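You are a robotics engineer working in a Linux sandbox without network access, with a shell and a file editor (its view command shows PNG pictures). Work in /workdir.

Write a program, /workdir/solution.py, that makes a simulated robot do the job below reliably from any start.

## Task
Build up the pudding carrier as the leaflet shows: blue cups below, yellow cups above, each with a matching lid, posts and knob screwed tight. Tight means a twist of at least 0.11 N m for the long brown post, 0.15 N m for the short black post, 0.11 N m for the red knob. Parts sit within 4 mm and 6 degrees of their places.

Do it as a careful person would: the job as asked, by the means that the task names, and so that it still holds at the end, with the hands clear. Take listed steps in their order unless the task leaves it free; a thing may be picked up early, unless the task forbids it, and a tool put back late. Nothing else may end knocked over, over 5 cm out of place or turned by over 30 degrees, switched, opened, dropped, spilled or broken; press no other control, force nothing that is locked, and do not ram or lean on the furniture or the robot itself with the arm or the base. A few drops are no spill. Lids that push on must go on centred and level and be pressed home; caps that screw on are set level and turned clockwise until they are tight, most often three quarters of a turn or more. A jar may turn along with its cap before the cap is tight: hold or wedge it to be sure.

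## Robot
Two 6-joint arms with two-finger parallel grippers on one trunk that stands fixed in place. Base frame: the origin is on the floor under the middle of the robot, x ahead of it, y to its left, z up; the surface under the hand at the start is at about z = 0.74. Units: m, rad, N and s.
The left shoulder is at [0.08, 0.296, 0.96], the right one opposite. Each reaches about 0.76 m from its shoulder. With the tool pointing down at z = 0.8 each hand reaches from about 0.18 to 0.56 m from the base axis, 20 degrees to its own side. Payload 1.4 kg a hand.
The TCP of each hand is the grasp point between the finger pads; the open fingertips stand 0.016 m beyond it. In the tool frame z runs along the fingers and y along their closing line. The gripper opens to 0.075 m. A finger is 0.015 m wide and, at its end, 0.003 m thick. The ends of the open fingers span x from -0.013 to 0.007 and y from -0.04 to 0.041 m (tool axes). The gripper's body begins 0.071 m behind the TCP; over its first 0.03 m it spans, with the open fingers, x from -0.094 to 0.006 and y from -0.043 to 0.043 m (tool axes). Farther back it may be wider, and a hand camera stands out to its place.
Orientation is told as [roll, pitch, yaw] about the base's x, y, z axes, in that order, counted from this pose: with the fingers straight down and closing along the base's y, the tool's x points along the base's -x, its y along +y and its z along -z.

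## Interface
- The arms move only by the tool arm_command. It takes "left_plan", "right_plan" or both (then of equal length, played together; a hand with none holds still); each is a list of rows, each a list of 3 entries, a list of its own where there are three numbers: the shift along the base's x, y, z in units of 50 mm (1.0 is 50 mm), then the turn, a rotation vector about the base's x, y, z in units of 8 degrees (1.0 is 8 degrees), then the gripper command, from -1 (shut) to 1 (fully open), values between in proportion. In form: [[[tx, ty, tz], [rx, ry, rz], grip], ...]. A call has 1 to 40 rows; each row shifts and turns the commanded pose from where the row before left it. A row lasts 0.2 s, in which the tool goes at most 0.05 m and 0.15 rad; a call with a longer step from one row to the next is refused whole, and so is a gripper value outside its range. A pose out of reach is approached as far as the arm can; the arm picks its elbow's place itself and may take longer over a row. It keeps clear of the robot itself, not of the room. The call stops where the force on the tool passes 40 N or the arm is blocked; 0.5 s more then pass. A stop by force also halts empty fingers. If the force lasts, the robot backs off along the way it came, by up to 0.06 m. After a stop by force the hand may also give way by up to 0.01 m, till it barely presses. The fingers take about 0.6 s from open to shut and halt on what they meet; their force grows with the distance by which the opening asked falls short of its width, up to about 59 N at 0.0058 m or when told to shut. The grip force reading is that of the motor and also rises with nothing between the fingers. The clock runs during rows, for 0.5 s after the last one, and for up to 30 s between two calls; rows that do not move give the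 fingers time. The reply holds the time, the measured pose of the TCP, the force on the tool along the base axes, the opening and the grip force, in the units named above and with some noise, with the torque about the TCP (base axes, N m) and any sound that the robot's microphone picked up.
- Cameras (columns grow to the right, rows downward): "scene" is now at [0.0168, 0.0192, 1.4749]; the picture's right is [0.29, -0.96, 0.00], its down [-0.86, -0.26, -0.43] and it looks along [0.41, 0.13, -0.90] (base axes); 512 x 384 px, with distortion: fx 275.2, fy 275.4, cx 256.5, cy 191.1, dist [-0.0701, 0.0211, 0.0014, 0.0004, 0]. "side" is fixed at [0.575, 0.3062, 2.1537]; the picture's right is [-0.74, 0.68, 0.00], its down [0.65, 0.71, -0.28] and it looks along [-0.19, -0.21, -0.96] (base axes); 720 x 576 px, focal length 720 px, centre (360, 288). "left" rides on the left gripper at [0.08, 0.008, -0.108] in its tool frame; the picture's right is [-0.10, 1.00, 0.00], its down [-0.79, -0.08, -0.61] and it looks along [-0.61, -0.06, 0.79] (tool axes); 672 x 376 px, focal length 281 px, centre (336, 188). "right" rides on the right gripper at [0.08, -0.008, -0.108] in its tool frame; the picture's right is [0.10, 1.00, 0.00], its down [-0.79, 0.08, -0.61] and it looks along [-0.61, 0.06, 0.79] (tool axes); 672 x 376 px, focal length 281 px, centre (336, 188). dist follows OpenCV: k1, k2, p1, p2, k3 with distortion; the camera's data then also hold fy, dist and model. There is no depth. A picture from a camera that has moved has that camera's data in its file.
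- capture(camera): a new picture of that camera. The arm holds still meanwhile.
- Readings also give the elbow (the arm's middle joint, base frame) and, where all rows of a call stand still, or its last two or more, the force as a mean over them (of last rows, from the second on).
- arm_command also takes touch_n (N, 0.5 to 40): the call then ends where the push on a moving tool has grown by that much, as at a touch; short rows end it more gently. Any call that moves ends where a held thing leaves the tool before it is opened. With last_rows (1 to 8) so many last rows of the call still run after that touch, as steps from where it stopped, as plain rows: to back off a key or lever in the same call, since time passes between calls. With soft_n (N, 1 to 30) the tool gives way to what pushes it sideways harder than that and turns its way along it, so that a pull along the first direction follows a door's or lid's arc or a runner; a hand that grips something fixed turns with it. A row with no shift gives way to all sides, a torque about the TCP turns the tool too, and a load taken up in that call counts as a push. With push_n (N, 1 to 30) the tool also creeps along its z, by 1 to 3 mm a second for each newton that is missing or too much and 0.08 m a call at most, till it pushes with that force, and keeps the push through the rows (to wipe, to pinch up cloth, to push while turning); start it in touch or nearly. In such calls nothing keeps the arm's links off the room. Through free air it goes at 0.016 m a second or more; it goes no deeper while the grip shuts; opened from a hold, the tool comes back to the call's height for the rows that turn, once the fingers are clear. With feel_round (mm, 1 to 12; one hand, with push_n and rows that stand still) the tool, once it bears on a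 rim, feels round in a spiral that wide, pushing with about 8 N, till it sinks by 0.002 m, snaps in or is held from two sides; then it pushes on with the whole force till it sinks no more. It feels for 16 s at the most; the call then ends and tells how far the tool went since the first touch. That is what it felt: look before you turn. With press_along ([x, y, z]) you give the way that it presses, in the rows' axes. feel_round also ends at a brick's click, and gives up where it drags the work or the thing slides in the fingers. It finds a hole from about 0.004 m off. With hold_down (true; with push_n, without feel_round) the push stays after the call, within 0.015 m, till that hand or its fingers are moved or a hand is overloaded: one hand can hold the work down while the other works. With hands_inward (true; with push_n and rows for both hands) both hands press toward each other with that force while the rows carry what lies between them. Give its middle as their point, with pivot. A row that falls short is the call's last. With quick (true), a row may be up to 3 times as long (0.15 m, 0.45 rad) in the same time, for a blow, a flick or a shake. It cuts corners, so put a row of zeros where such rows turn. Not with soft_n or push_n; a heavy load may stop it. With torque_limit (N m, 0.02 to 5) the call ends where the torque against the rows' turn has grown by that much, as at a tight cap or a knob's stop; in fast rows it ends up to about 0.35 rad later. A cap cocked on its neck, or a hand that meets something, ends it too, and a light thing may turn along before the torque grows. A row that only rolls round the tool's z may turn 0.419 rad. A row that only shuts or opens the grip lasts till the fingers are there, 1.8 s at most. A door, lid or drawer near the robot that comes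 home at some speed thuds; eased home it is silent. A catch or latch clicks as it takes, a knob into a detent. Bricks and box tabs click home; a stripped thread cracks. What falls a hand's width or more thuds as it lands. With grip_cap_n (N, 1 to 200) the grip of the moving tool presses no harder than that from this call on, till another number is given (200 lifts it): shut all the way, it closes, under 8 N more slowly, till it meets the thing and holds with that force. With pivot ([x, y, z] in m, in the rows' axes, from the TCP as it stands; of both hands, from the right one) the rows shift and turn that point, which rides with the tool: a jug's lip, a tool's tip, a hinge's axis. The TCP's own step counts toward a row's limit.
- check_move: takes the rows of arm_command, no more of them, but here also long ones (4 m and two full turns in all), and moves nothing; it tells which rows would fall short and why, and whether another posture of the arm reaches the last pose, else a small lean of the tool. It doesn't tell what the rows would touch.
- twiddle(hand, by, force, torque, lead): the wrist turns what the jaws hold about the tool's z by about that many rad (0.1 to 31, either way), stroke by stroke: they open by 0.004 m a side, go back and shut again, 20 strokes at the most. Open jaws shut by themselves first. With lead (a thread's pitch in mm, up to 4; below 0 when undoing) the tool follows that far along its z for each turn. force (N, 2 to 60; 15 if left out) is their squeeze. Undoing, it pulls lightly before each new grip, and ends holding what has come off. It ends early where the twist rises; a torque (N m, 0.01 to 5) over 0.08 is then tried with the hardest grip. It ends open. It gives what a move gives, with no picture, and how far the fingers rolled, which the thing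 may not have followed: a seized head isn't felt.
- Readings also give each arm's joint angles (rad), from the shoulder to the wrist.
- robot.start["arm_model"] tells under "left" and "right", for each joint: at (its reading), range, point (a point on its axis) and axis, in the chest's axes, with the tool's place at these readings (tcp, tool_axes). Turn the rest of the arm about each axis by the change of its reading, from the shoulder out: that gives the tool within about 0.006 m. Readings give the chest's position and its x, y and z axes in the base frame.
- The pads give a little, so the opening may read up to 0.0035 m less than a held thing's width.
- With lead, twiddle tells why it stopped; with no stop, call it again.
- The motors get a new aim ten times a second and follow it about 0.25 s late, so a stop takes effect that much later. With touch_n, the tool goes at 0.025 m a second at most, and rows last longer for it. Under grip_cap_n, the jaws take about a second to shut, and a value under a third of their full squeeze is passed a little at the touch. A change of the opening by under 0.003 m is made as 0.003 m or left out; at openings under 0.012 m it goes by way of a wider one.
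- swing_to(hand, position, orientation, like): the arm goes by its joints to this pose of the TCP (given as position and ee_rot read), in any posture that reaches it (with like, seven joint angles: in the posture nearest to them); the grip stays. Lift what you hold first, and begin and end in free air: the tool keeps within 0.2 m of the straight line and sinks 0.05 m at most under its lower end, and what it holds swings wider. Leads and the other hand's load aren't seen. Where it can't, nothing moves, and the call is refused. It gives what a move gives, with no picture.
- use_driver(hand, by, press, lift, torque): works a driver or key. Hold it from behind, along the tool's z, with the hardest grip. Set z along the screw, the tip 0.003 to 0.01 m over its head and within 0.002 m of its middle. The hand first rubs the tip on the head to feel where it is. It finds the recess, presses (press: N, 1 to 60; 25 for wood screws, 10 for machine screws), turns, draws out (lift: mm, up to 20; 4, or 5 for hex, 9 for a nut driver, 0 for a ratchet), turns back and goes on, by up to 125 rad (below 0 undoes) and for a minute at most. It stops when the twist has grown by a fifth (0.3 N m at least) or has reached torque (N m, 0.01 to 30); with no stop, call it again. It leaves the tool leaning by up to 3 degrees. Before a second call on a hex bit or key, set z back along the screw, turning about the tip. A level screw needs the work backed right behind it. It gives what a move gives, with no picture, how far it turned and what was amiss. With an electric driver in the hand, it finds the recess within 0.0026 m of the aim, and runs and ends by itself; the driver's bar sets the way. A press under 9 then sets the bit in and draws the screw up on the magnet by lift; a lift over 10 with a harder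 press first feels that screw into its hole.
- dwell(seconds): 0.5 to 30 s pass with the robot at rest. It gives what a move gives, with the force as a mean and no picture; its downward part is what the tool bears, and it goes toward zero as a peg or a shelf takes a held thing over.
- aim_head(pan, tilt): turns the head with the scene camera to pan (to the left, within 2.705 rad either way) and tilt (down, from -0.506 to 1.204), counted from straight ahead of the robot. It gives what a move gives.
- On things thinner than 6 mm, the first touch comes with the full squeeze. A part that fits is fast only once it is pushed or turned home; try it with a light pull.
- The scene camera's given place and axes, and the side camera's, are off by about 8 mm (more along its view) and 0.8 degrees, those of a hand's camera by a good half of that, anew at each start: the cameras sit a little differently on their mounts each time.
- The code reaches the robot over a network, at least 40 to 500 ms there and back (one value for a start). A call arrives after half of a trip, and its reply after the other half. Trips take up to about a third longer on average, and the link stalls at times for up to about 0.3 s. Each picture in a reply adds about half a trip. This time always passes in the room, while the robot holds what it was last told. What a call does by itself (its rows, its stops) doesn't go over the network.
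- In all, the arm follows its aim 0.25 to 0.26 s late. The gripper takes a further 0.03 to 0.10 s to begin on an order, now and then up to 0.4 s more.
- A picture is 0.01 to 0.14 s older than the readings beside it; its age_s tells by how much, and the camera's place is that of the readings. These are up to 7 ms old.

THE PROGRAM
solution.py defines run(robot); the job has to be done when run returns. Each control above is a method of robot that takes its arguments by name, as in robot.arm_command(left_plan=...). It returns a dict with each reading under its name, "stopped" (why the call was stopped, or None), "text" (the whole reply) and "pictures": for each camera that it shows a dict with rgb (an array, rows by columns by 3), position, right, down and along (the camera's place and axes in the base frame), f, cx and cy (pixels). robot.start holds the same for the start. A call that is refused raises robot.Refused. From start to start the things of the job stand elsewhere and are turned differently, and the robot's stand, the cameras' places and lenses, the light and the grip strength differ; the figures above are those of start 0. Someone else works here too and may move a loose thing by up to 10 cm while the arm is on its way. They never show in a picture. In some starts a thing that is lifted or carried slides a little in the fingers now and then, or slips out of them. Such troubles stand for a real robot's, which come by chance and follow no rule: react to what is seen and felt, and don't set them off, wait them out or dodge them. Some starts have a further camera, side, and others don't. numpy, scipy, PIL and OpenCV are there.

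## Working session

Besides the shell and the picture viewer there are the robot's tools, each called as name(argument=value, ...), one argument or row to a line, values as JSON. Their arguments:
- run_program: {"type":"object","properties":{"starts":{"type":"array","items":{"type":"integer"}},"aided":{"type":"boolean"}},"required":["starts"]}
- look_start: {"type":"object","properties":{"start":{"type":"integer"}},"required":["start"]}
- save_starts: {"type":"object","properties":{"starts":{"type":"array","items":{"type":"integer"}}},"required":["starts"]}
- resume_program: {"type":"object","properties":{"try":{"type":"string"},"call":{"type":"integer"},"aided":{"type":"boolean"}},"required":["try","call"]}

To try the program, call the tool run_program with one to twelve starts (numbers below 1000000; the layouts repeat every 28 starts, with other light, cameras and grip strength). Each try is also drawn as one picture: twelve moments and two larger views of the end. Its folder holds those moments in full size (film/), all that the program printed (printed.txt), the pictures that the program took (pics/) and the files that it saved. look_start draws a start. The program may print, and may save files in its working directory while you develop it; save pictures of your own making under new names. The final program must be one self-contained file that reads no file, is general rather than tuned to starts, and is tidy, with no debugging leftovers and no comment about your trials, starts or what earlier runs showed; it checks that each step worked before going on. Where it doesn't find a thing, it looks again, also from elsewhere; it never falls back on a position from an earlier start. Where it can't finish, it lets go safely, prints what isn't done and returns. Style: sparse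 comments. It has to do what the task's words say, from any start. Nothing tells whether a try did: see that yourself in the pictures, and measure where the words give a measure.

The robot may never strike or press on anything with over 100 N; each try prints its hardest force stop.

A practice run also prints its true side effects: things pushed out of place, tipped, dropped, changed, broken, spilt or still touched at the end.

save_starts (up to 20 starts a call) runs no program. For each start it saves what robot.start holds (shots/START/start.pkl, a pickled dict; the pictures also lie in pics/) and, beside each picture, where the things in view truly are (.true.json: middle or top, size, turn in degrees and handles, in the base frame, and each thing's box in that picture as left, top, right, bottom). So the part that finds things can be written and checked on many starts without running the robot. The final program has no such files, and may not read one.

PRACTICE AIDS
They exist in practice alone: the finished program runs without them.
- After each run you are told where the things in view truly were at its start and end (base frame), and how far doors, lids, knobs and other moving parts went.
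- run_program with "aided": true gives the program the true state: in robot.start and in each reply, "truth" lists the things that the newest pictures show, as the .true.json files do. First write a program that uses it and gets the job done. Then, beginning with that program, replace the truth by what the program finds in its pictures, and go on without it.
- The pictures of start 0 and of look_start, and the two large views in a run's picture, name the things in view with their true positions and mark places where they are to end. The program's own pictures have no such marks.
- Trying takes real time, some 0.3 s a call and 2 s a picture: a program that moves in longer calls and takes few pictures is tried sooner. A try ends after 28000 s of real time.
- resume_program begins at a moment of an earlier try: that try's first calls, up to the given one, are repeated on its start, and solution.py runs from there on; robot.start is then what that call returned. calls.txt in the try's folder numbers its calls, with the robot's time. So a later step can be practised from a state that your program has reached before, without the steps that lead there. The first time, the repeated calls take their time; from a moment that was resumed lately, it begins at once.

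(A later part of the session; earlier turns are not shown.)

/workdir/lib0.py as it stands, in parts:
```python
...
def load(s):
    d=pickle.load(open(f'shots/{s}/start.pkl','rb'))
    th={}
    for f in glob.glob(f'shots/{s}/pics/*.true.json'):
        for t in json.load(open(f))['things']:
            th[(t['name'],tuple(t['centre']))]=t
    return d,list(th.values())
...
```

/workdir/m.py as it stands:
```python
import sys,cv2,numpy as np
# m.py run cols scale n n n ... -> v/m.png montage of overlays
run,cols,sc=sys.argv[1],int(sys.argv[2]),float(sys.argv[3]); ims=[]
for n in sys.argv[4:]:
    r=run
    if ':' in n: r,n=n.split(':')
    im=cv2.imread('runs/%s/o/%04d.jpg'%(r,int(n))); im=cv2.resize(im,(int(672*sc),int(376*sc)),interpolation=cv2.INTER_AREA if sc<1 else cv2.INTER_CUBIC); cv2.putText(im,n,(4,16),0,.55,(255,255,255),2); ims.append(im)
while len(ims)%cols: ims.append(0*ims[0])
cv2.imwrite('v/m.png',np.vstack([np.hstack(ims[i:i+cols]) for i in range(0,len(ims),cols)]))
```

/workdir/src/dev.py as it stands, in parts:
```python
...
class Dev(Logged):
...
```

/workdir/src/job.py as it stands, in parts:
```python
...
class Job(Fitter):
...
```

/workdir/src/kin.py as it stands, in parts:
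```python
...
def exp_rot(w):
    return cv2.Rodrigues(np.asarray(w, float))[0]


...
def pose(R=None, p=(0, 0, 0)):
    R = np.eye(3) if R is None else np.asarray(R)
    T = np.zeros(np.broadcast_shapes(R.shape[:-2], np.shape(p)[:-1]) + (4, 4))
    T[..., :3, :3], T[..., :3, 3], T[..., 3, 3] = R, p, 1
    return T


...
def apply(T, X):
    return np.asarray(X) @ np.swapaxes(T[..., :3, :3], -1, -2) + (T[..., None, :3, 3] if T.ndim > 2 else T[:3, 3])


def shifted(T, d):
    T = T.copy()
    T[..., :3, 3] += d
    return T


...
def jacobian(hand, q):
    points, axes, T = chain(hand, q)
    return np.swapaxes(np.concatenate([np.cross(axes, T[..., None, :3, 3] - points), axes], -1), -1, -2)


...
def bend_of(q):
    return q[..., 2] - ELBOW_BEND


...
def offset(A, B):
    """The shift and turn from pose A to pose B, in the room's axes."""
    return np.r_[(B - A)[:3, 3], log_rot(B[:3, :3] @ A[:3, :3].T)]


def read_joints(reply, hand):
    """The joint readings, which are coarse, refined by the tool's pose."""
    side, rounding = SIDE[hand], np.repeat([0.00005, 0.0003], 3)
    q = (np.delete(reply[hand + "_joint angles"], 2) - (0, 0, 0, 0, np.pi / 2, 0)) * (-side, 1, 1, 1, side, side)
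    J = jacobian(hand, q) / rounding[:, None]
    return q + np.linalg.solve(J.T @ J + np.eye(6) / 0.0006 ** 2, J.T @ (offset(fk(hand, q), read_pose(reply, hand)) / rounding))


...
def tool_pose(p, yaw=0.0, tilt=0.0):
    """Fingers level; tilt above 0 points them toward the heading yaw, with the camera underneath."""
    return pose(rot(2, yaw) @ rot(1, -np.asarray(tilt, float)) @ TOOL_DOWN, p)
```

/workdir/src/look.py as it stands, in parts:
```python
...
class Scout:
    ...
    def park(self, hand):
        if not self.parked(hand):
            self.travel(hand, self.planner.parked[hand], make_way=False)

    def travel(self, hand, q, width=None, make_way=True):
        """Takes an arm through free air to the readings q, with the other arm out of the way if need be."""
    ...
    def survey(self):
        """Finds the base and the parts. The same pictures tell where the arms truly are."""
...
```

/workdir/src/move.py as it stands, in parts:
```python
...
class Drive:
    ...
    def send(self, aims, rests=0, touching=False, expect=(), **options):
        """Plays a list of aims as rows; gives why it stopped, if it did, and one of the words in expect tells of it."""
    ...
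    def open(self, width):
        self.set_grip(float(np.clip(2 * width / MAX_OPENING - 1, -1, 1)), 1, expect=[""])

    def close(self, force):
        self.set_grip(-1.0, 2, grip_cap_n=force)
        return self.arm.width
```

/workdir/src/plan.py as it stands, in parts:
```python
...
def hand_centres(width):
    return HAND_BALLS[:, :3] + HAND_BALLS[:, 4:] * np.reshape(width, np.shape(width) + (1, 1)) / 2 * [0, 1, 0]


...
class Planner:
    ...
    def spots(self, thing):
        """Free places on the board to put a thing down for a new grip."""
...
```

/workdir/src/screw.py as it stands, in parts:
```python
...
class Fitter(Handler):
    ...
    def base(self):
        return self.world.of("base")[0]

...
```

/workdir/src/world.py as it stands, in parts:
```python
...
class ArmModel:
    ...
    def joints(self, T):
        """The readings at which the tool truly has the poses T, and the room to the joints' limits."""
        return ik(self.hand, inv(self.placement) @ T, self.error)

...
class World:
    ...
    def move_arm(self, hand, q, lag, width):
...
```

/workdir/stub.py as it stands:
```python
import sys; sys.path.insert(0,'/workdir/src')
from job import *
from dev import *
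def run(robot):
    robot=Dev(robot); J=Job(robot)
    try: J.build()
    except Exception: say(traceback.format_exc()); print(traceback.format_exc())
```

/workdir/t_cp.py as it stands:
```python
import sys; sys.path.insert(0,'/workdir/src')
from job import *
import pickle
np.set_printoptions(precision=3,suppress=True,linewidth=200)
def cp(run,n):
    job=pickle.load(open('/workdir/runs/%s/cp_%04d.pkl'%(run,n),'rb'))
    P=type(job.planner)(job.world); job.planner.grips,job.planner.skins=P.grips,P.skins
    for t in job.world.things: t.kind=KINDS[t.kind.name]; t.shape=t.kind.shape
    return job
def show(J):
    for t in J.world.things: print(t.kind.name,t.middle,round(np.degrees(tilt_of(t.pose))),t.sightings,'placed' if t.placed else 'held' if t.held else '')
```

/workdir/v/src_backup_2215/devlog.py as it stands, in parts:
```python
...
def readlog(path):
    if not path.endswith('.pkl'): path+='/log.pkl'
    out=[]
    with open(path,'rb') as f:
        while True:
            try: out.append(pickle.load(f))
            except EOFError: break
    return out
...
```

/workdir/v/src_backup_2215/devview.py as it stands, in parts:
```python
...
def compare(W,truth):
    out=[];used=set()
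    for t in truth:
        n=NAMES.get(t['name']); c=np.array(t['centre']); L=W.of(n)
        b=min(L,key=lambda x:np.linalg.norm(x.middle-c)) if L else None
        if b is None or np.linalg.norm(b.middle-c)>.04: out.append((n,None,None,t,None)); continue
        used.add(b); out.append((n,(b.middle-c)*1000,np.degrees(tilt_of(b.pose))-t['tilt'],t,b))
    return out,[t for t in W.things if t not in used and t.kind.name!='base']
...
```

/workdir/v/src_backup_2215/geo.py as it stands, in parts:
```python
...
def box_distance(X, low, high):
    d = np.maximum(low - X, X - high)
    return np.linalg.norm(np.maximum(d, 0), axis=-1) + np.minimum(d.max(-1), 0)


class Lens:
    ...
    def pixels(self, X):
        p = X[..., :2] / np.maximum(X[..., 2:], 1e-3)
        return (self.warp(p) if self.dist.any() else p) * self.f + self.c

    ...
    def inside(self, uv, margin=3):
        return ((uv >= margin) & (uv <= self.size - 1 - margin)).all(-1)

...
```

View /workdir/v/m.png

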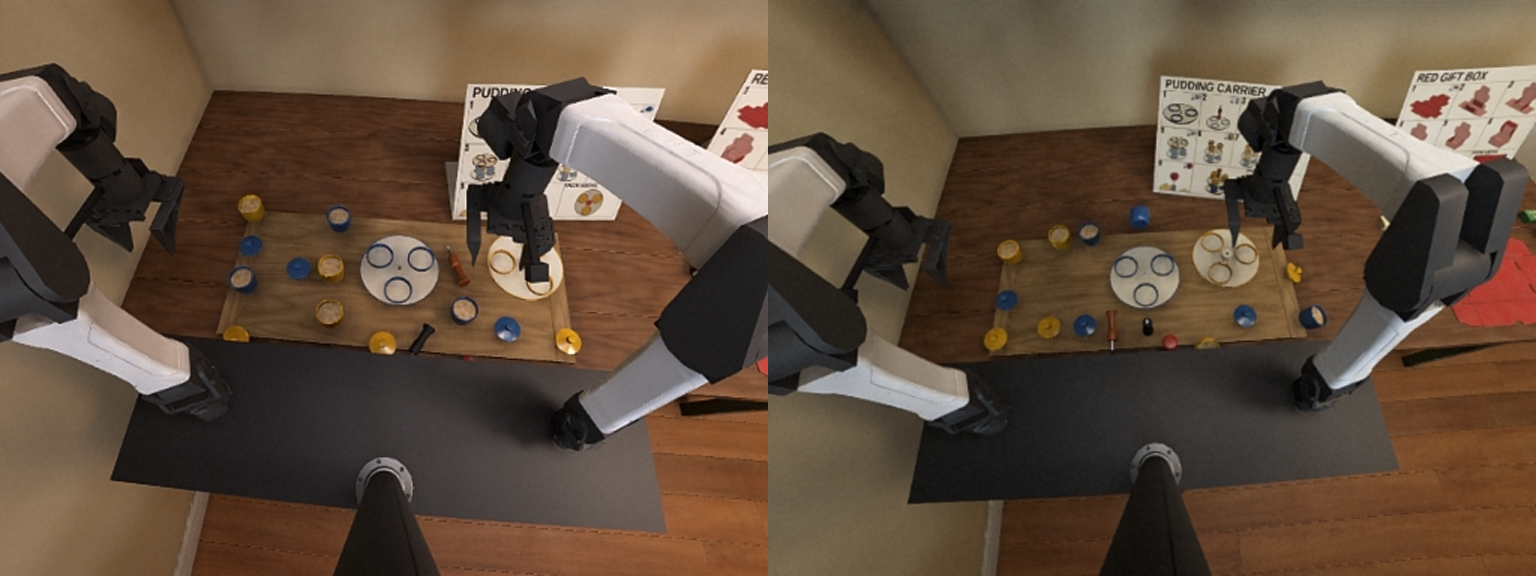

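View /workdir/runs/019_start25/film/11_944s.png

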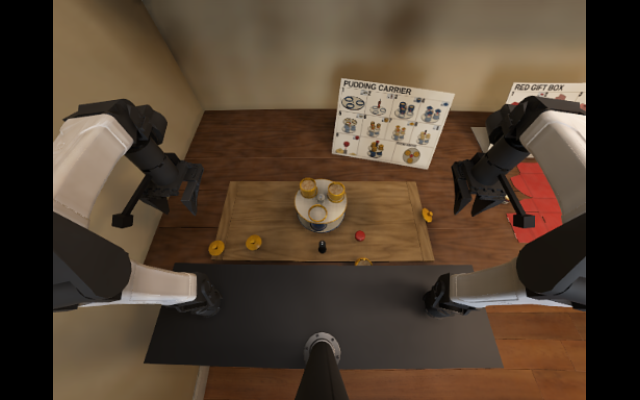

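View /workdir/shots/25/pics/000_side.png

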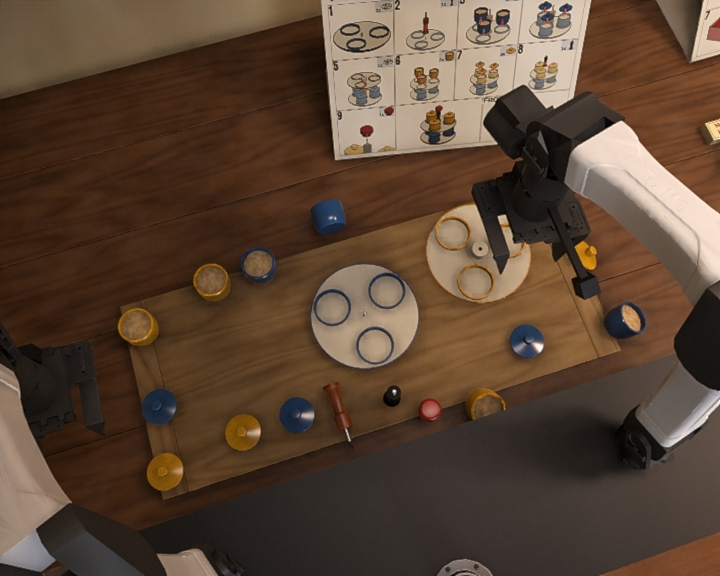

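```bash
cd /workdir; ls runs/019_start25/o | awk '$1>"0443"' | tr '\n' ' '; python3 m.py 019_start25 4 0.58 $(ls runs/019_start25/o | awk '$1>"0466"' | sed 's/.jpg//;s/^0*//' | head -12)
```

```text
0443.jpg 0445.jpg 0447.jpg 0449.jpg 0452.jpg 0454.jpg 0456.jpg 0458.jpg 0460.jpg 0462.jpg 0464.jpg 0466.jpg 0468.jpg 0470.jpg 0473.jpg 0475.jpg 0477.jpg 0479.jpg 0481.jpg 0483.jpg 0485.jpg 0487.jpg 0489.jpg 0491.jpg 0493.jpg 
```

View /workdir/v/m.png

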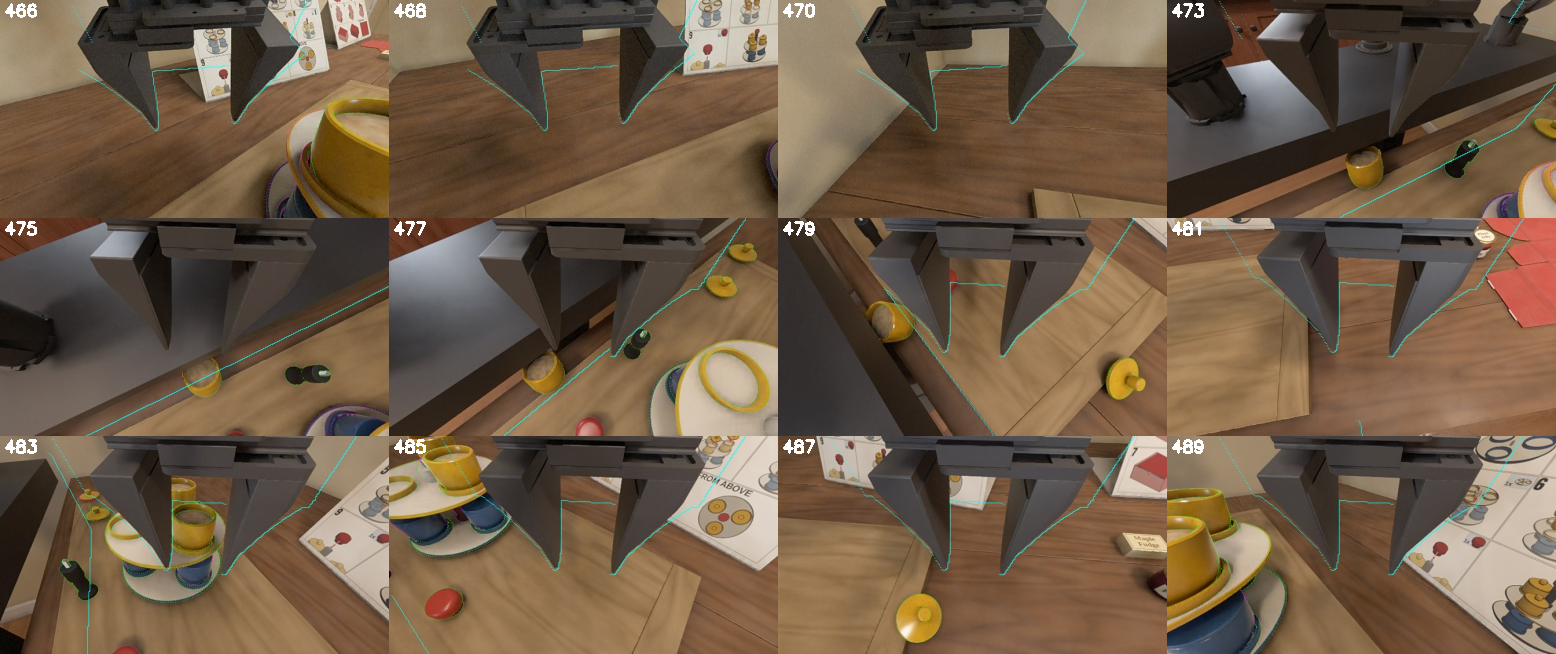

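```bash
cd /workdir; cat > t_st.py <<'E'
from t_cp import *; from devlog import *
J=cp('019_start25',443); W=J.world
L=[x for x in readlog('runs/019_start25') if not x[0].startswith('note')]
ims=[]
for n in (473,475,477,479):
    d=L[n-1][2]; h='right'; W.move_arm(h,read_joints(d,h),np.zeros(6),.07)
    p=pic(L[n][2]['pictures'][h]); lens=Lens(p); im=cv2.resize((255*(p['rgb'][...,::-1]/255)**.5).astype(np.uint8),None,fx=1.2,fy=1.2)
    back=inv(W.arms[h].camera.pose); print(n,W.arms[h].camera.pose[:3,3])
    for (x,z),c in (((.162,.865),(0,255,0)),((.162,.80),(0,0,255)),((.15,.74),(255,0,0)),((.2,.754),(255,255,0))):
        X=apply(back,np.c_[np.full(80,x),np.linspace(-.43,.43,80),np.full(80,z)]); X=X[X[:,2]>.02]
        for u in lens.pixels(X):
            if lens.inside(u): cv2.circle(im,tuple((u*1.2).astype(int).tolist()),1,c,-1)
    ims.append(im[::-1,::-1])
cv2.imwrite('v/m.png',np.vstack([np.hstack(ims[:2]),np.hstack(ims[2:])]))
print([ (t['name'],t['centre']) for t in L[473][2]['truth'] if 'short' in t['name']],J.world.of('short post')[0].middle, J.base.pose[:3,3])
E
python3 t_st.py
```

```text
473 [ 0.29  -0.191  1.004]
475 [ 0.178 -0.135  1.033]
477 [ 0.254 -0.119  1.019]
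479 [ 0.214 -0.275  0.983]
[('short black post', [0.239, 0.0, 0.792])] [ 0.229 -0.001  0.791] [0.373 0.003 0.754]
```

View /workdir/v/m.png

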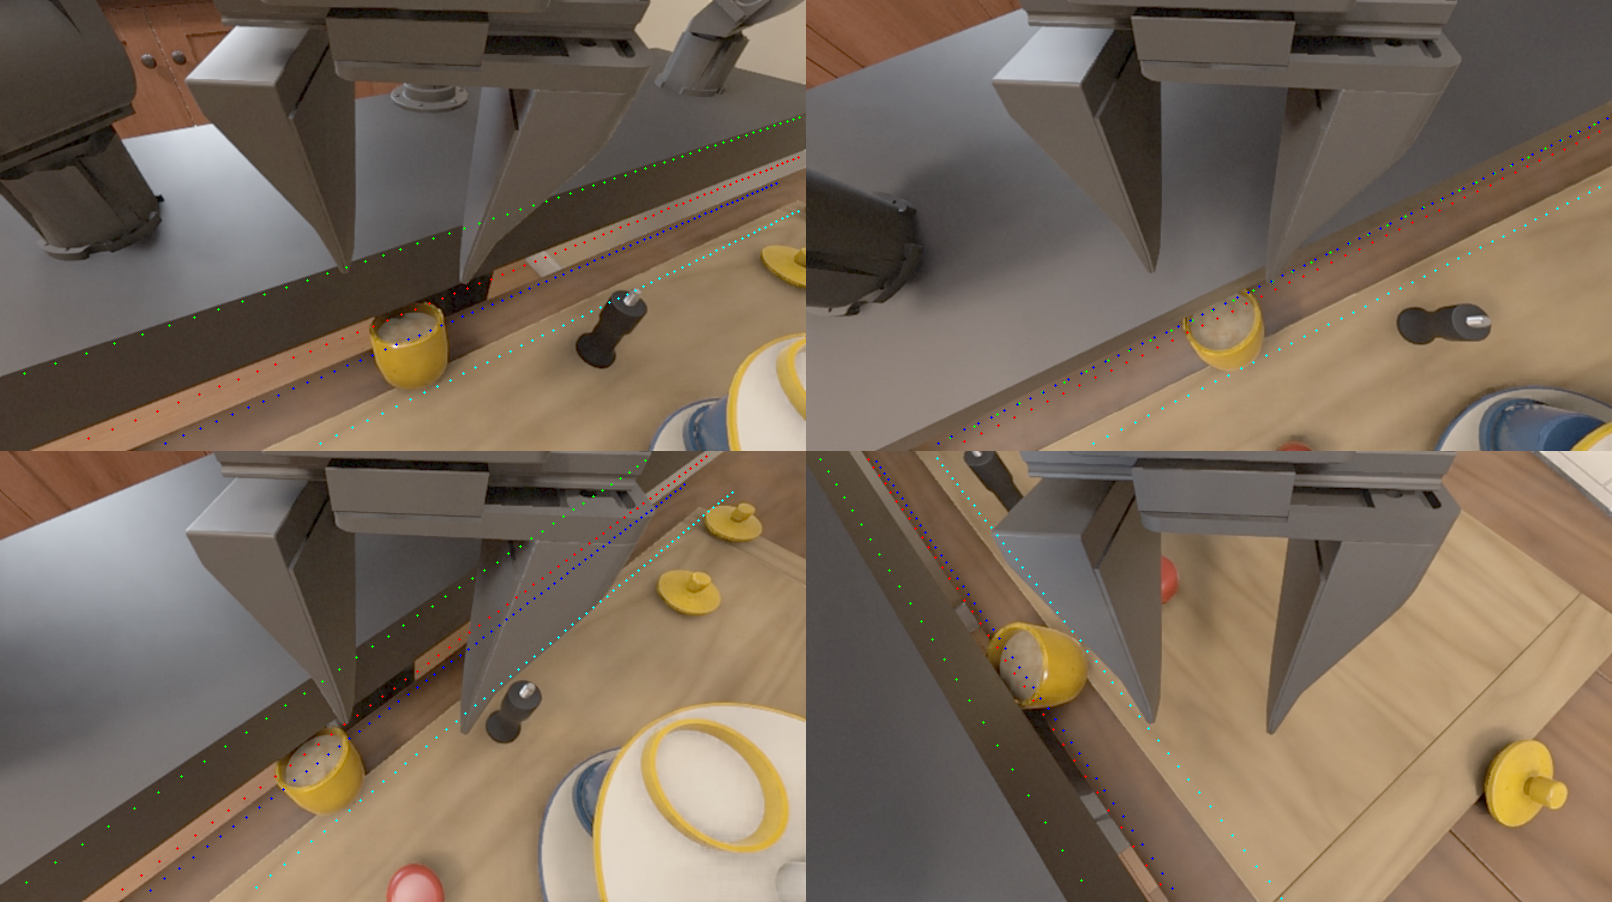

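```bash
cd /workdir; cat > solution.py <<'E'
import sys; sys.path.insert(0,'/workdir/src')
from job import *
from dev import *
def run(robot):
    J=Job(Dev(robot)); P=J.planner; rng=np.random.default_rng(0); out=[]
    for h in SIDE: J.park(h)
    lo,hi=np.array([-.2,-.43,.80]),np.array([.162,.43,.865])
    n=0
    while n<420:
        h=['left','right'][n%2]; s=SIDE[h]; col=n%4>1
        p=np.array([rng.uniform(.165,.25),s*(rng.uniform(.22,.4) if col else rng.uniform(-.05,.18)),rng.uniform(.76,.84)])
        T=pose(exp_rot(np.r_[rng.normal(0,.25),rng.uniform(-.3,.7),0]),p)@tool_pose((0,0,0),rng.uniform(-1.6,1.6))
        q,room=ik(h,T); B=shifted(T,(.08,0,.06)); 
        if room<.05 or ik(h,B)[1]<.05: continue
        X=apply(T,hand_centres(.075)); r=HAND_BALLS[:,3]
        ds=(box_distance(X,lo,hi)-r).min(); dc=(np.hypot(X[:,0]-.06,X[:,1]-.3*s)-r).min()
        if col and not (ds>.012 and .01<dc<.1): continue
        if not col and not (-.008<ds<.03 and dc>.1): continue
        A=fk(h,J.drives[h].aim); rows=[[(d[:3]/.05).tolist(),(d[3:]/DEGREE/8).tolist(),1] for d in (offset(A,B),offset(B,T))]
        try: rep=robot.check_move(**{h+'_plan':rows})
        except robot.Refused as e: print('refused',e); n+=1; continue
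        out.append((h,T,q,ds,dc,rep['text'])); n+=1
        if n<9: print(h,p,ds,dc,rep['text'])
    pickle.dump(out,open('probe.pkl','wb'))
E
```

```text
(no output)
```

run_program(
  starts=[25],
  aided=true,
)

```text
start 25: the program ran to its end; ended at 161 s after 422 calls; force stops 0; side effects: none; picture: runs/020_start25/film.png
truly, at the start (base frame, m): upper tier middle [0.427, -0.218, 0.764], turned -116.0 degrees; blue pudding cup middle [0.508, 0.141, 0.775], turned -172.0 degrees; blue cup lid middle [0.337, 0.352, 0.767], turned -105.0 degrees; blue pudding cup middle [0.561, 0.006, 0.767], turned 92.0 degrees; blue cup lid middle [0.259, 0.15, 0.767], turned -90.0 degrees; blue pudding cup middle [0.24, -0.397, 0.769], turned -127.0 degrees; blue cup lid middle [0.259, -0.237, 0.767], turned -90.0 degrees; yellow pudding cup middle [0.503, 0.221, 0.775], turned 179.0 degrees; yellow cup lid middle [0.259, 0.237, 0.767], turned -90.0 degrees; yellow pudding cup middle [0.466, 0.351, 0.775], turned -58.0 degrees; yellow cup lid middle [0.238, 0.365, 0.767], turned 76.0 degrees; yellow pudding cup middle [0.181, -0.132, 0.769], turned -2.0 degrees; yellow cup lid middle [0.368, -0.391, 0.762], turned -11.0 degrees; long brown post middle [0.235, 0.085, 0.767], turned -90.0 degrees; short black post middle [0.239, 0.0, 0.792], turned -90.0 degrees; red knob middle [0.202, -0.049, 0.767], turned -105.0 degrees
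truly, at the end (base frame, m): upper tier middle [0.427, -0.218, 0.764], turned -116.0 degrees; blue pudding cup middle [0.508, 0.141, 0.775], turned -172.0 degrees; blue cup lid middle [0.337, 0.352, 0.767], turned -105.0 degrees; blue pudding cup middle [0.561, 0.006, 0.767], turned 92.0 degrees; blue cup lid middle [0.259, 0.15, 0.767], turned -90.0 degrees; blue pudding cup middle [0.24, -0.397, 0.769], turned -127.0 degrees; blue cup lid middle [0.259, -0.237, 0.767], turned -90.0 degrees; yellow pudding cup middle [0.503, 0.221, 0.775], turned 179.0 degrees; yellow cup lid middle [0.259, 0.237, 0.767], turned -90.0 degrees; yellow pudding cup middle [0.466, 0.351, 0.775], turned -58.0 degrees; yellow cup lid middle [0.238, 0.365, 0.767], turned 76.0 degrees; yellow pudding cup middle [0.181, -0.132, 0.769], turned -2.0 degrees; yellow cup lid middle [0.368, -0.391, 0.762], turned -11.0 degrees; long brown post middle [0.235, 0.085, 0.767], turned -90.0 degrees; short black post middle [0.239, 0.0, 0.792], turned -90.0 degrees; red knob middle [0.202, -0.049, 0.767], turned -105.0 degrees
left [0.21656404 0.11778421 0.80349   ] 0.01168092526464236 0.19177121051381732 every row is in reach
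right [ 0.19047551 -0.04721806  0.76226557] -0.006955590376515811 0.17335200271355086 every row is in reach
left [0.22351797 0.29000586 0.77080772] 0.02678056752343348 0.09775125410359914 every row is in reach
right [ 0.2155155  -0.28082402  0.79132952] 0.021506034091013794 0.043450255850154884 every row is in reach
left [ 0.19938691 -0.004342    0.76726024] 0.0012163474022961543 0.258704186974957 every row is in reach
right [ 0.20243206 -0.16955581  0.79999167] -0.00570952653969797 0.15321553406242105 right hand would fall short: row 2 (row 2: the arm would meet the robot's body; short by 0.005 m and 0.0 rad; no clear posture reaches the last pose from here; it does with the tool turned by [0.0, 0.524, 0.07] rad about the base axes)
left [0.24522312 0.24282708 0.82918226] 0.06646521508858237 0.09899754094353182 every row is in reach
right [ 0.19862237 -0.38384604  0.80491206] 0.015052629968518652 0.058940311743371596 every row is in reach
```

```bash
cd /workdir; cp stub.py solution.py; python3 - <<'E'
from t_cp import *
O=pickle.load(open('runs/020_start25/probe.pkl','rb'))
lo,hi=np.array([-.2,-.43,.80]),np.array([.162,.43,.865])
import re,collections
print(collections.Counter(re.sub(r'[-\d.]+','#',o[5])[:110] for o in O))
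A=[o for o in O if o[4]>.1]; B=[o for o in O if o[4]<=.1]
for name,S,k in (('slab',A,3),('col',B,4)):
    print(name)
    for a in np.arange(-.008,.1,.004 if k==3 else .006):
        s=[o for o in S if a<=o[k]<a+(.004 if k==3 else .006)]
        if s: print('%.0f'%(a*1000),len(s),sum('fall short' in o[5] for o in s))
for h,T,q,ds,dc,tx in A:
    if 'fall short' in tx and ds>.0:
        X=apply(T,hand_centres(.075)); i=(box_distance(X,lo,hi)-HAND_BALLS[:,3]).argmin(); print('%.1f'%(ds*1000),HAND_BALLS[i]*1000,X[i],re.findall('row .: (.*?rad)',tx))
E
```

```text
Counter({'every row is in reach': 368, "right hand would fall short: row # (row #: the arm would meet the robot's body; short by # m and # rad; no cle": 31, "left hand would fall short: row # (row #: the arm would meet the robot's body; short by # m and # rad; no clea": 20, "left hand would fall short: row # (row #: the arm would meet the robot's body; short by # m and # rad; another": 1})
slab
-8 25 16
-4 28 16
0 23 1
4 22 0
8 26 0
12 16 0
16 24 0
20 24 0
24 17 0
28 5 0
col
16 3 3
22 2 2
28 3 3
34 6 3
40 4 1
46 16 6
52 13 1
58 17 0
64 18 0
70 22 0
76 25 0
82 27 0
88 28 0
94 26 0
0.3 [   -7.8    -15.94   -56.      14.8  -1000.  ] [ 0.177 -0.099  0.849] ["the arm would meet the robot's body; short by 0.004 m and 0.0 rad"]
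```

```bash
cd /workdir; python3 - <<'E'
from t_cp import *; from devview import *
import glob
for s in (0,6,9,12,15,18,20,25):
    run='019_start%d'%s; ns=sorted(int(f[-8:-4]) for f in glob.glob('runs/%s/cp_*'%run))
    tr=readlog('runs/'+run)[0][2]['truth']
    for n in (ns[0],ns[2]):
        J=cp(run,n); W=J.world
        out,extra=compare(W,tr); g=np.array([d for n_,d,tl,t,b in out if d is not None and not b.placed])
        print(s,n,'gauge',np.median(g,0).round(1),'sd',g.std(0).round(1),'roots',*[((a.root.T-a.shoulder)[:3,3]*1000).round(1) for a in W.arms.values()],'head',((W.head.T-W.head_given)[:3,3]*1000).round(1), 'missing',[n_ for n_,d,*_ in out if d is None],len(extra))
E
```

```text
0 36 gauge [ 7.2 -2.3 -0.2] sd [0.3 0.3 0.5] roots [-1.5 -0.7  1.7] [-13.7  -2.2   1.9] head [12.3 -4.1 -7.3] missing [] 0
0 182 gauge [ 6.7 -2.1 -0. ] sd [0.4 0.5 0.5] roots [-2.6 -0.9  1.3] [-15.4  -3.1   3. ] head [12.2 -4.3 -6.7] missing ['long post'] 1
6 32 gauge [ 1.7 -2.7 -0.1] sd [1.9 1.1 0.4] roots [-5.1 -0.8  1.1] [4.1 1.6 1. ] head [-0.8  1.   3.1] missing [] 0
6 198 gauge [ 1.5 -2.7  0.1] sd [2.  1.  0.3] roots [-5.9 -0.5  0.8] [ 3.6  0.7 -2.1] head [-1.5  0.8  2.9] missing ['long post', 'short post'] 3
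9 32 gauge [-6.2 -3.2 -0.2] sd [2.8 0.9 2.4] roots [-6.  -1.1 -3.1] [ 3.5 -6.   0.9] head [-7.9  3.6  2.6] missing [] 0
9 188 gauge [-6.7 -3.7 -0.1] sd [3.  1.2 2.5] roots [-6.7 -1.6 -3.1] [ 3.5 -5.5 -1.8] head [-8.8  2.5  2.1] missing ['long post'] 1
12 34 gauge [-8.4 -3.3 -0. ] sd [1.  0.6 0.5] roots [-1.3 -0.8 -0.7] [ 6.5  0.3 -0.5] head [-8.8  0.3  4.8] missing [] 0
12 223 gauge [-7.8 -3.3 -0. ] sd [1.7 0.6 0.6] roots [-0.6 -0.3 -0.7] [ 7.1  0.1 -3.1] head [-8.3 -0.   4.7] missing ['long post'] 1
15 34 gauge [-2.8 -4.1 -0. ] sd [0.9 0.8 0.4] roots [ 1.8 -0.9 -1.2] [-1.7 -5.1 -1.6] head [-4.5  3.1  6.1] missing [] 0
15 113 gauge [-3.7 -4.4 -0.1] sd [1.  0.8 0.4] roots [ 0.6 -1.  -2. ] [-2.6 -5.3 -1.5] head [-5.3  3.1  5.9] missing ['long post'] 1
18 40 gauge [ 5.  -1.2 -0. ] sd [1.5 2.7 1.1] roots [-9.9  3.4  2.8] [-3.6  0.5  3.3] head [ 0.6 -1.3 -7.6] missing [] 0
18 179 gauge [ 4.8 -0.8 -0.1] sd [0.7 0.8 0.7] roots [-11.4   4.3  -0.2] [-3.7  0.4  3.3] head [ 0.2 -1.5 -7.1] missing ['long post'] 1
20 30 gauge [-12.6  -2.1   0. ] sd [0.4 0.5 0.4] roots [ 1.3  1.6 -1.5] [-4.  -4.7 -3.2] head [-8.8 -0.  -6.5] missing [] 0
20 174 gauge [-12.6  -2.5  -0. ] sd [0.6 0.5 0.4] roots [ 1.6  1.8 -1.9] [-5.  -5.8 -3.3] head [-8.8 -0.1 -6.1] missing ['long post'] 1
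25 40 gauge [-9.8 -2.   0.1] sd [1.8 2.6 1.7] roots [ 1.4 -2.4 -1.6] [ 2.4 -5.3 -2. ] head [-6.3  0.6  2.6] missing [] 1
25 218 gauge [-11.2  -2.6   0.1] sd [2.  2.9 1.8] roots [ 0.5 -2.6 -3.8] [ 1.2 -5.3 -2.1] head [-7.2  0.8  2.6] missing ['blue lid', 'long post', 'knob'] 4
```

```bash
cd /workdir; ls runs/013_start0 | head -30; python3 -c "
import cv2; im=cv2.imread('runs/013_start0/film.png'); print(im.shape); h=im.shape[0]; cv2.imwrite('v/m.png',im[int(h*0.55):])"
```

```text
calls.txt
dev.txt
film
film.png
log.pkl
o
pics
printed.txt
solution.py
(1000, 1280, 3)
```

View /workdir/v/m.png

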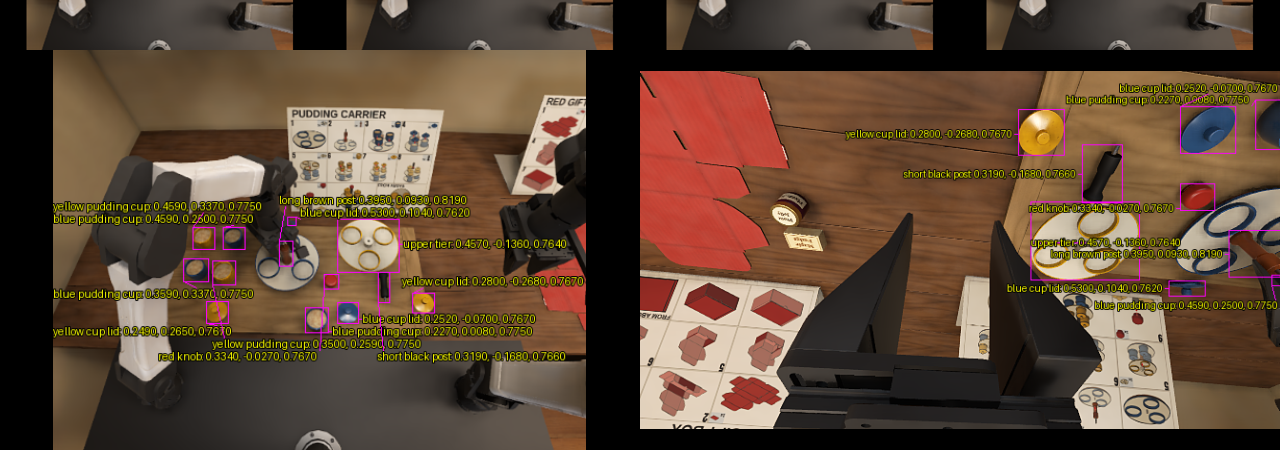

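```bash
cd /workdir; for s in 0 9 18; do echo "== $s"; grep "stroke \|screw " runs/019_start$s/dev.txt | cut -d' ' -f2- | sed 's/  */ /g;s/stroke //;s/None/-/g' | cut -c1-110 | awk 'NR<=24 || /screw/'; done
```

```text
== 0
screw long post left 150.00 0.00
 0.06 149.7 150 - Tz 0.06 F 14 [129, -91, 94, 175] z 15.7 base [0.9 0.6] -0.0
 0.06 149.6 299 - Tz 0.06 F 14 [-20, -91, 94, 175] z 15.4 base [0.5 0.4] -0.4
 0.06 149.7 449 - Tz 0.05 F 14 [-168, -91, 94, 175] z 15.2 base [0.6 0.4] -0.4
 0.06 149.2 598 - Tz 0.05 F 16 [43, -91, 94, 175] z 14.7 base [0.6 0.7] -0.4
 0.06 149.2 747 - Tz 0.06 F 14 [-106, -91, 94, 175] z 14.4 base [0.7 0.7] -0.6
 0.06 8.1 756 trip Tz -0.04 F 14 [-114, -91, 94, 175] z 13.7 base [0.5 0.3] -0.4
 0.07 16.9 772 - Tz 0.08 F 46 [-131, -91, 94, 175] z 13.7 base [0.5 0.1] -0.6
 0.06 149.3 922 - Tz 0.11 F 14 [81, -91, 94, 175] z 13.7 base [0.8 0.4] -0.6
 0.06 149.6 1071 - Tz 0.04 F 10 [-68, -91, 94, 175] z 13.6 base [0.5 0.7] -0.6
 0.06 149.6 1221 - Tz 0.05 F 14 [141, -91, 94, 175] z 13.2 base [0.7 0.3] -0.6
 0.06 149.1 1370 - Tz 0.04 F 10 [-4, -91, 94, 175] z 12.9 base [0.9 0.4] -0.5
 0.06 60.4 1430 trip Tz -0.06 F 14 [-65, -91, 94, 175] z 12.5 base [1. 0.8] -0.4
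 0.07 8.4 1439 trip Tz -0.02 F 46 [-73, -91, 94, 175] z 12.5 base [0.8 0.8] -0.6
 0.10 0.3 1439 trip Tz -0.08 F 46 [-74, -91, 94, 175] z 11.9 base [0.9 0.7] -0.7
 0.13 0.6 1440 trip Tz 0.00 F 46 [-74, -91, 94, 175] z 11.9 base [0.7 0.7] -0.7
 0.16 2.0 1442 trip Tz 0.01 F 46 [-76, -91, 94, 175] z 11.7 base [1.1 1. ] -0.7
 0.19 8.6 1450 trip Tz -0.03 F 46 [-83, -91, 94, 175] z 11.7 base [0.7 1.4] -2.1
 0.22 5.7 1456 trip Tz -0.04 F 47 [-89, -91, 94, 175] z 11.7 base [1.1 4.6] -7.0
== 9
screw long post right 150.00 0.00
 0.06 149.5 149 - Tz 0.11 F 14 [73, 119, -48, 163] z 16.0 base [0. 0.7] -0.4
 0.06 149.5 299 - Tz 0.05 F 13 [-76, 119, -48, 163] z 15.5 base [0.6 0.1] -0.5
 0.06 149.4 448 - Tz 0.04 F 14 [136, 119, -48, 163] z 15.0 base [0.5 0.6] -0.5
 0.06 149.6 598 - Tz 0.04 F 13 [-13, 119, -48, 163] z 14.6 base [0.3 0.3] -0.5
 0.06 148.1 746 trip Tz -0.04 F 15 [-161, 119, -48, 163] z 14.2 base [0.4 0.5] -0.5
 0.07 16.1 762 - Tz 0.07 F 52 [-177, 119, -48, 163] z 13.8 base [ 0.4 -0.3] -0.5
 0.06 94.5 857 trip Tz -0.06 F 15 [88, 119, -48, 163] z 13.5 base [-0.1 0.7] -0.4
 0.07 16.4 873 - Tz 0.04 F 53 [71, 119, -48, 163] z 13.3 base [-0.5 1.5] -0.4
 0.06 149.4 1022 - Tz 0.06 F 14 [-78, 119, -48, 163] z 13.1 base [0. 0.2] -0.5
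 0.06 149.2 1172 - Tz 0.04 F 13 [135, 119, -48, 163] z 12.8 base [-0.2 0.8] -0.6
 0.06 149.3 1321 - Tz 0.11 F 13 [-15, 119, -48, 163] z 12.5 base [0.2 0.7] -0.7
 0.06 107.1 1428 trip Tz -0.08 F 13 [-119, 119, -48, 163] z 12.1 base [-0.3 0.8] -0.6
 0.07 1.2 1429 trip Tz -0.03 F 53 [-120, 119, -48, 163] z 11.9 base [-0.7 1. ] -0.7
 0.10 5.4 1435 trip Tz -0.01 F 53 [-125, 119, -48, 163] z 11.7 base [-0.1 0.7] -0.7
 0.13 1.0 1436 trip Tz -0.04 F 53 [-126, 119, -48, 163] z 11.5 base [-0.6 0.7] -1.5
 0.16 1.0 1437 trip Tz -0.02 F 53 [-126, 119, -48, 163] z 11.4 base [-1.1 0.6] -1.4
 0.19 12.6 1449 trip Tz -0.02 F 52 [-137, 119, -48, 163] z 11.3 base [-1.2 1.7] -1.7
 0.22 4.0 1453 trip Tz -0.05 F 53 [-142, 119, -48, 163] z 11.2 base [-3. 3.1] -5.9
screw short post right 150.00 5.00
 0.06 149.5 150 - Tz 0.08 F 18 [-142, 143, -10, 163] z 108.0 base [-0.4 4.3] -5.8 tier -1.0
 0.06 149.3 299 - Tz 0.03 F 17 [-142, 143, -160, 163] z 107.5 base [-0.5 4.5] -5.8 tier -1.0
 0.06 149.2 448 - Tz 0.04 F 16 [-142, 143, 52, 163] z 107.0 base [-0.8 4.5] -5.7 tier -1.0
 0.06 149.7 598 - Tz 0.06 F 17 [-142, 143, -98, 163] z 106.4 base [-1. 4.3] -5.8 tier -1.0
screw knob right 145.00 10.00
screw knob right 150.00 10.00
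screw knob right 145.00 15.00
== 18
screw long post left 150.00 10.00
 0.06 149.6 150 - Tz 0.05 F 14 [-20, -90, 29, -90] z 16.0 base [ 1.5 -1.1] -0.2
 0.06 149.6 299 - Tz 0.06 F 13 [-170, -90, 29, -90] z 15.5 base [-1.1 1.5] -2.6
 0.06 149.3 448 - Tz 0.05 F 13 [42, -90, 29, -90] z 15.0 base [-0.9 1.7] -2.7
 0.06 149.0 598 - Tz 0.08 F 15 [-107, -90, 29, -90] z 14.6 base [-0.1 2. ] -2.6
 0.06 149.5 747 - Tz 0.08 F 13 [104, -90, 29, -90] z 14.2 base [-0.2 2.4] -2.8
 0.06 149.6 897 - Tz 0.07 F 13 [-45, -90, 29, -90] z 13.7 base [-0.9 2.8] -2.8
 0.06 149.5 1046 - Tz 0.06 F 14 [165, -90, 29, -90] z 13.4 base [-0.8 2.8] -2.8
 0.06 149.4 1196 - Tz 0.08 F 12 [16, -90, 29, -90] z 13.0 base [-0.9 3.4] -2.7
 0.06 149.2 1345 - Tz 0.06 F 13 [-133, -90, 29, -90] z 12.5 base [-0.8 2.7] -2.9
 0.06 78.1 1423 trip Tz -0.06 F 14 [148, -90, 29, -90] z 12.2 base [-1.1 2.7] -2.8
 0.07 14.5 1438 trip Tz 0.00 F 53 [134, -90, 29, -90] z 11.9 base [-1.6 2.6] -2.9
 0.10 3.7 1441 trip Tz -0.03 F 53 [131, -90, 29, -90] z 11.6 base [-0.8 2.7] -5.6
 0.13 0.7 1442 trip Tz -0.02 F 53 [130, -90, 29, -90] z 11.5 base [-1.1 2.7] -6.1
 0.16 3.2 1445 trip Tz -0.05 F 53 [127, -90, 29, -90] z 11.3 base [0.2 2.9] -7.4
screw short post left 140.00 30.00
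screw short post left 140.00 40.00
screw short post left 140.00 40.00
screw short post left 130.00 45.00
screw short post left 140.00 30.00
screw short post left 130.00 45.00
 0.06 130.0 130 - Tz 0.03 F 16 [127, -98, 89, -90] z 125.4 base [0.1 4.8] -7.7 tier -0.2
 0.06 129.4 259 - Tz 0.03 F 17 [127, -98, -39, -90] z 108.2 base [0.1 4.9] -7.9 tier -0.2
 0.06 129.6 389 - Tz 0.07 F 16 [127, -98, -170, -90] z 108.1 base [-0.2 4.5] -7.7 tier -0.2
screw knob left 125.00 30.00
```

```bash
cd /workdir; python3 - <<'E'
from t_cp import *; from devlog import *
X=[];Y=[]
for s in (6,9,18,20,0,12,15,25):
    last=None
    for name,kw,d in readlog('runs/019_start%d'%s):
        if name=='arm_command': last=(kw,d)
        if name=='note:aim':
            k,d=last; h='left' if 'left_plan' in k else 'right'; q=read_joints(d,h)
            if bend_of(q)<.35: continue
            X.append(kw['miss']); Y.append(jacobian(h,q).T@np.r_[d[h+'_force'],d[h+'_torque']])
X,Y=np.array(X),np.array(Y); print(len(X))
for j in range(6):
    big=np.abs(X[:,j])>(.012,.025,.03,.03,.015,.012)[j]
    print(j,big.sum(),'sd tau',Y[:,j].std().round(2),'slope big',(X[big,j]@Y[big,j]/(X[big,j]@X[big,j])).round(1),np.corrcoef(X[big,j],Y[big,j])[0,1].round(2))
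E
```

```text
2258
0 30 sd tau 0.42 slope big 83.1 0.7
1 53 sd tau 0.89 slope big 45.8 0.7
2 57 sd tau 1.38 slope big 26.9 0.49
3 54 sd tau 1.11 slope big 4.6 0.12
4 31 sd tau 0.14 slope big 12.0 0.65
5 35 sd tau 0.14 slope big 6.4 0.13
```

```bash
cd /workdir; cat > solution.py <<'E'
import sys; sys.path.insert(0,'/workdir/src')
from job import *
from dev import *
def run(robot):
    J=Job(Dev(robot)); J.survey(); P=J.planner; h='left'; D=J.drives[h]; out=[]
    p=P.spots(J.world.of('knob')[0])[0]; print(p)
    T=tool_pose((*p,BOARD+.016+.03)); J.travel(h,D.arm.joints(T)[0]); D.close(30)
    D.go(shifted(T,(0,0,-.06)),SLOW,touching=True); a0=D.aim.copy()
    for j in range(6):
        for d in (-.025,.025,-.025,.025,0):
            D.send([a0+d*np.eye(6)[j]],4,touching=True,expect=['']); r=D.reply
            out.append((j,D.aim.copy(),D.arm.q.copy(),np.r_[r[h+'_force'],r[h+'_torque']]))
    D.go(T); pickle.dump(out,open('probe.pkl','wb'))
E
```

```text
(no output)
```

run_program(
  starts=[6],
  aided=true,
)

```text
start 6: the program ran to its end; ended at 127 s after 64 calls; force stops 0; side effects: none; picture: runs/021_start6/film.png
truly, at the start (base frame, m): upper tier middle [0.519, -0.185, 0.764], turned -90.0 degrees; blue pudding cup middle [0.347, 0.245, 0.775], turned 7.0 degrees; blue cup lid middle [0.474, 0.394, 0.767], turned 158.0 degrees; blue pudding cup middle [0.585, 0.332, 0.775], turned 155.0 degrees; blue cup lid middle [0.499, 0.278, 0.767], turned -95.0 degrees; blue pudding cup middle [0.328, -0.159, 0.775], turned -178.0 degrees; blue cup lid middle [0.372, -0.289, 0.767], turned 47.0 degrees; yellow pudding cup middle [0.659, 0.111, 0.767], turned 104.0 degrees; yellow cup lid middle [0.376, 0.324, 0.767], turned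 -14.0 degrees; yellow pudding cup middle [0.568, 0.426, 0.775], turned 114.0 degrees; yellow cup lid middle [0.351, 0.425, 0.767], turned 7.0 degrees; yellow pudding cup middle [0.459, 0.2, 0.775], turned -90.0 degrees; yellow cup lid middle [0.469, -0.325, 0.767], turned 162.0 degrees; long brown post middle [0.272, 0.179, 0.757], turned 132.0 degrees; short black post middle [0.598, -0.038, 0.766], turned -118.0 degrees; red knob middle [0.356, 0.121, 0.767], turned -82.0 degrees
truly, at the end (base frame, m): upper tier middle [0.519, -0.185, 0.764], turned -90.0 degrees; blue pudding cup middle [0.347, 0.245, 0.775], turned 7.0 degrees; blue cup lid middle [0.474, 0.394, 0.767], turned 158.0 degrees; blue pudding cup middle [0.585, 0.332, 0.775], turned 155.0 degrees; blue cup lid middle [0.499, 0.278, 0.767], turned -95.0 degrees; blue pudding cup middle [0.328, -0.159, 0.775], turned -178.0 degrees; blue cup lid middle [0.372, -0.289, 0.767], turned 47.0 degrees; yellow pudding cup middle [0.659, 0.111, 0.767], turned 104.0 degrees; yellow cup lid middle [0.376, 0.324, 0.767], turned -14.0 degrees; yellow pudding cup middle [0.568, 0.426, 0.775], turned 114.0 degrees; yellow cup lid middle [0.351, 0.425, 0.767], turned 7.0 degrees; yellow pudding cup middle [0.459, 0.2, 0.775], turned -90.0 degrees; yellow cup lid middle [0.469, -0.325, 0.767], turned 162.0 degrees; long brown post middle [0.275, 0.176, 0.757], turned 136.0 degrees; short black post middle [0.681, -0.07, 0.752], turned -23.0 degrees; red knob middle [0.373, 0.115, 0.77], turned -47.0 degrees
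[0.34789649 0.13677154]
```

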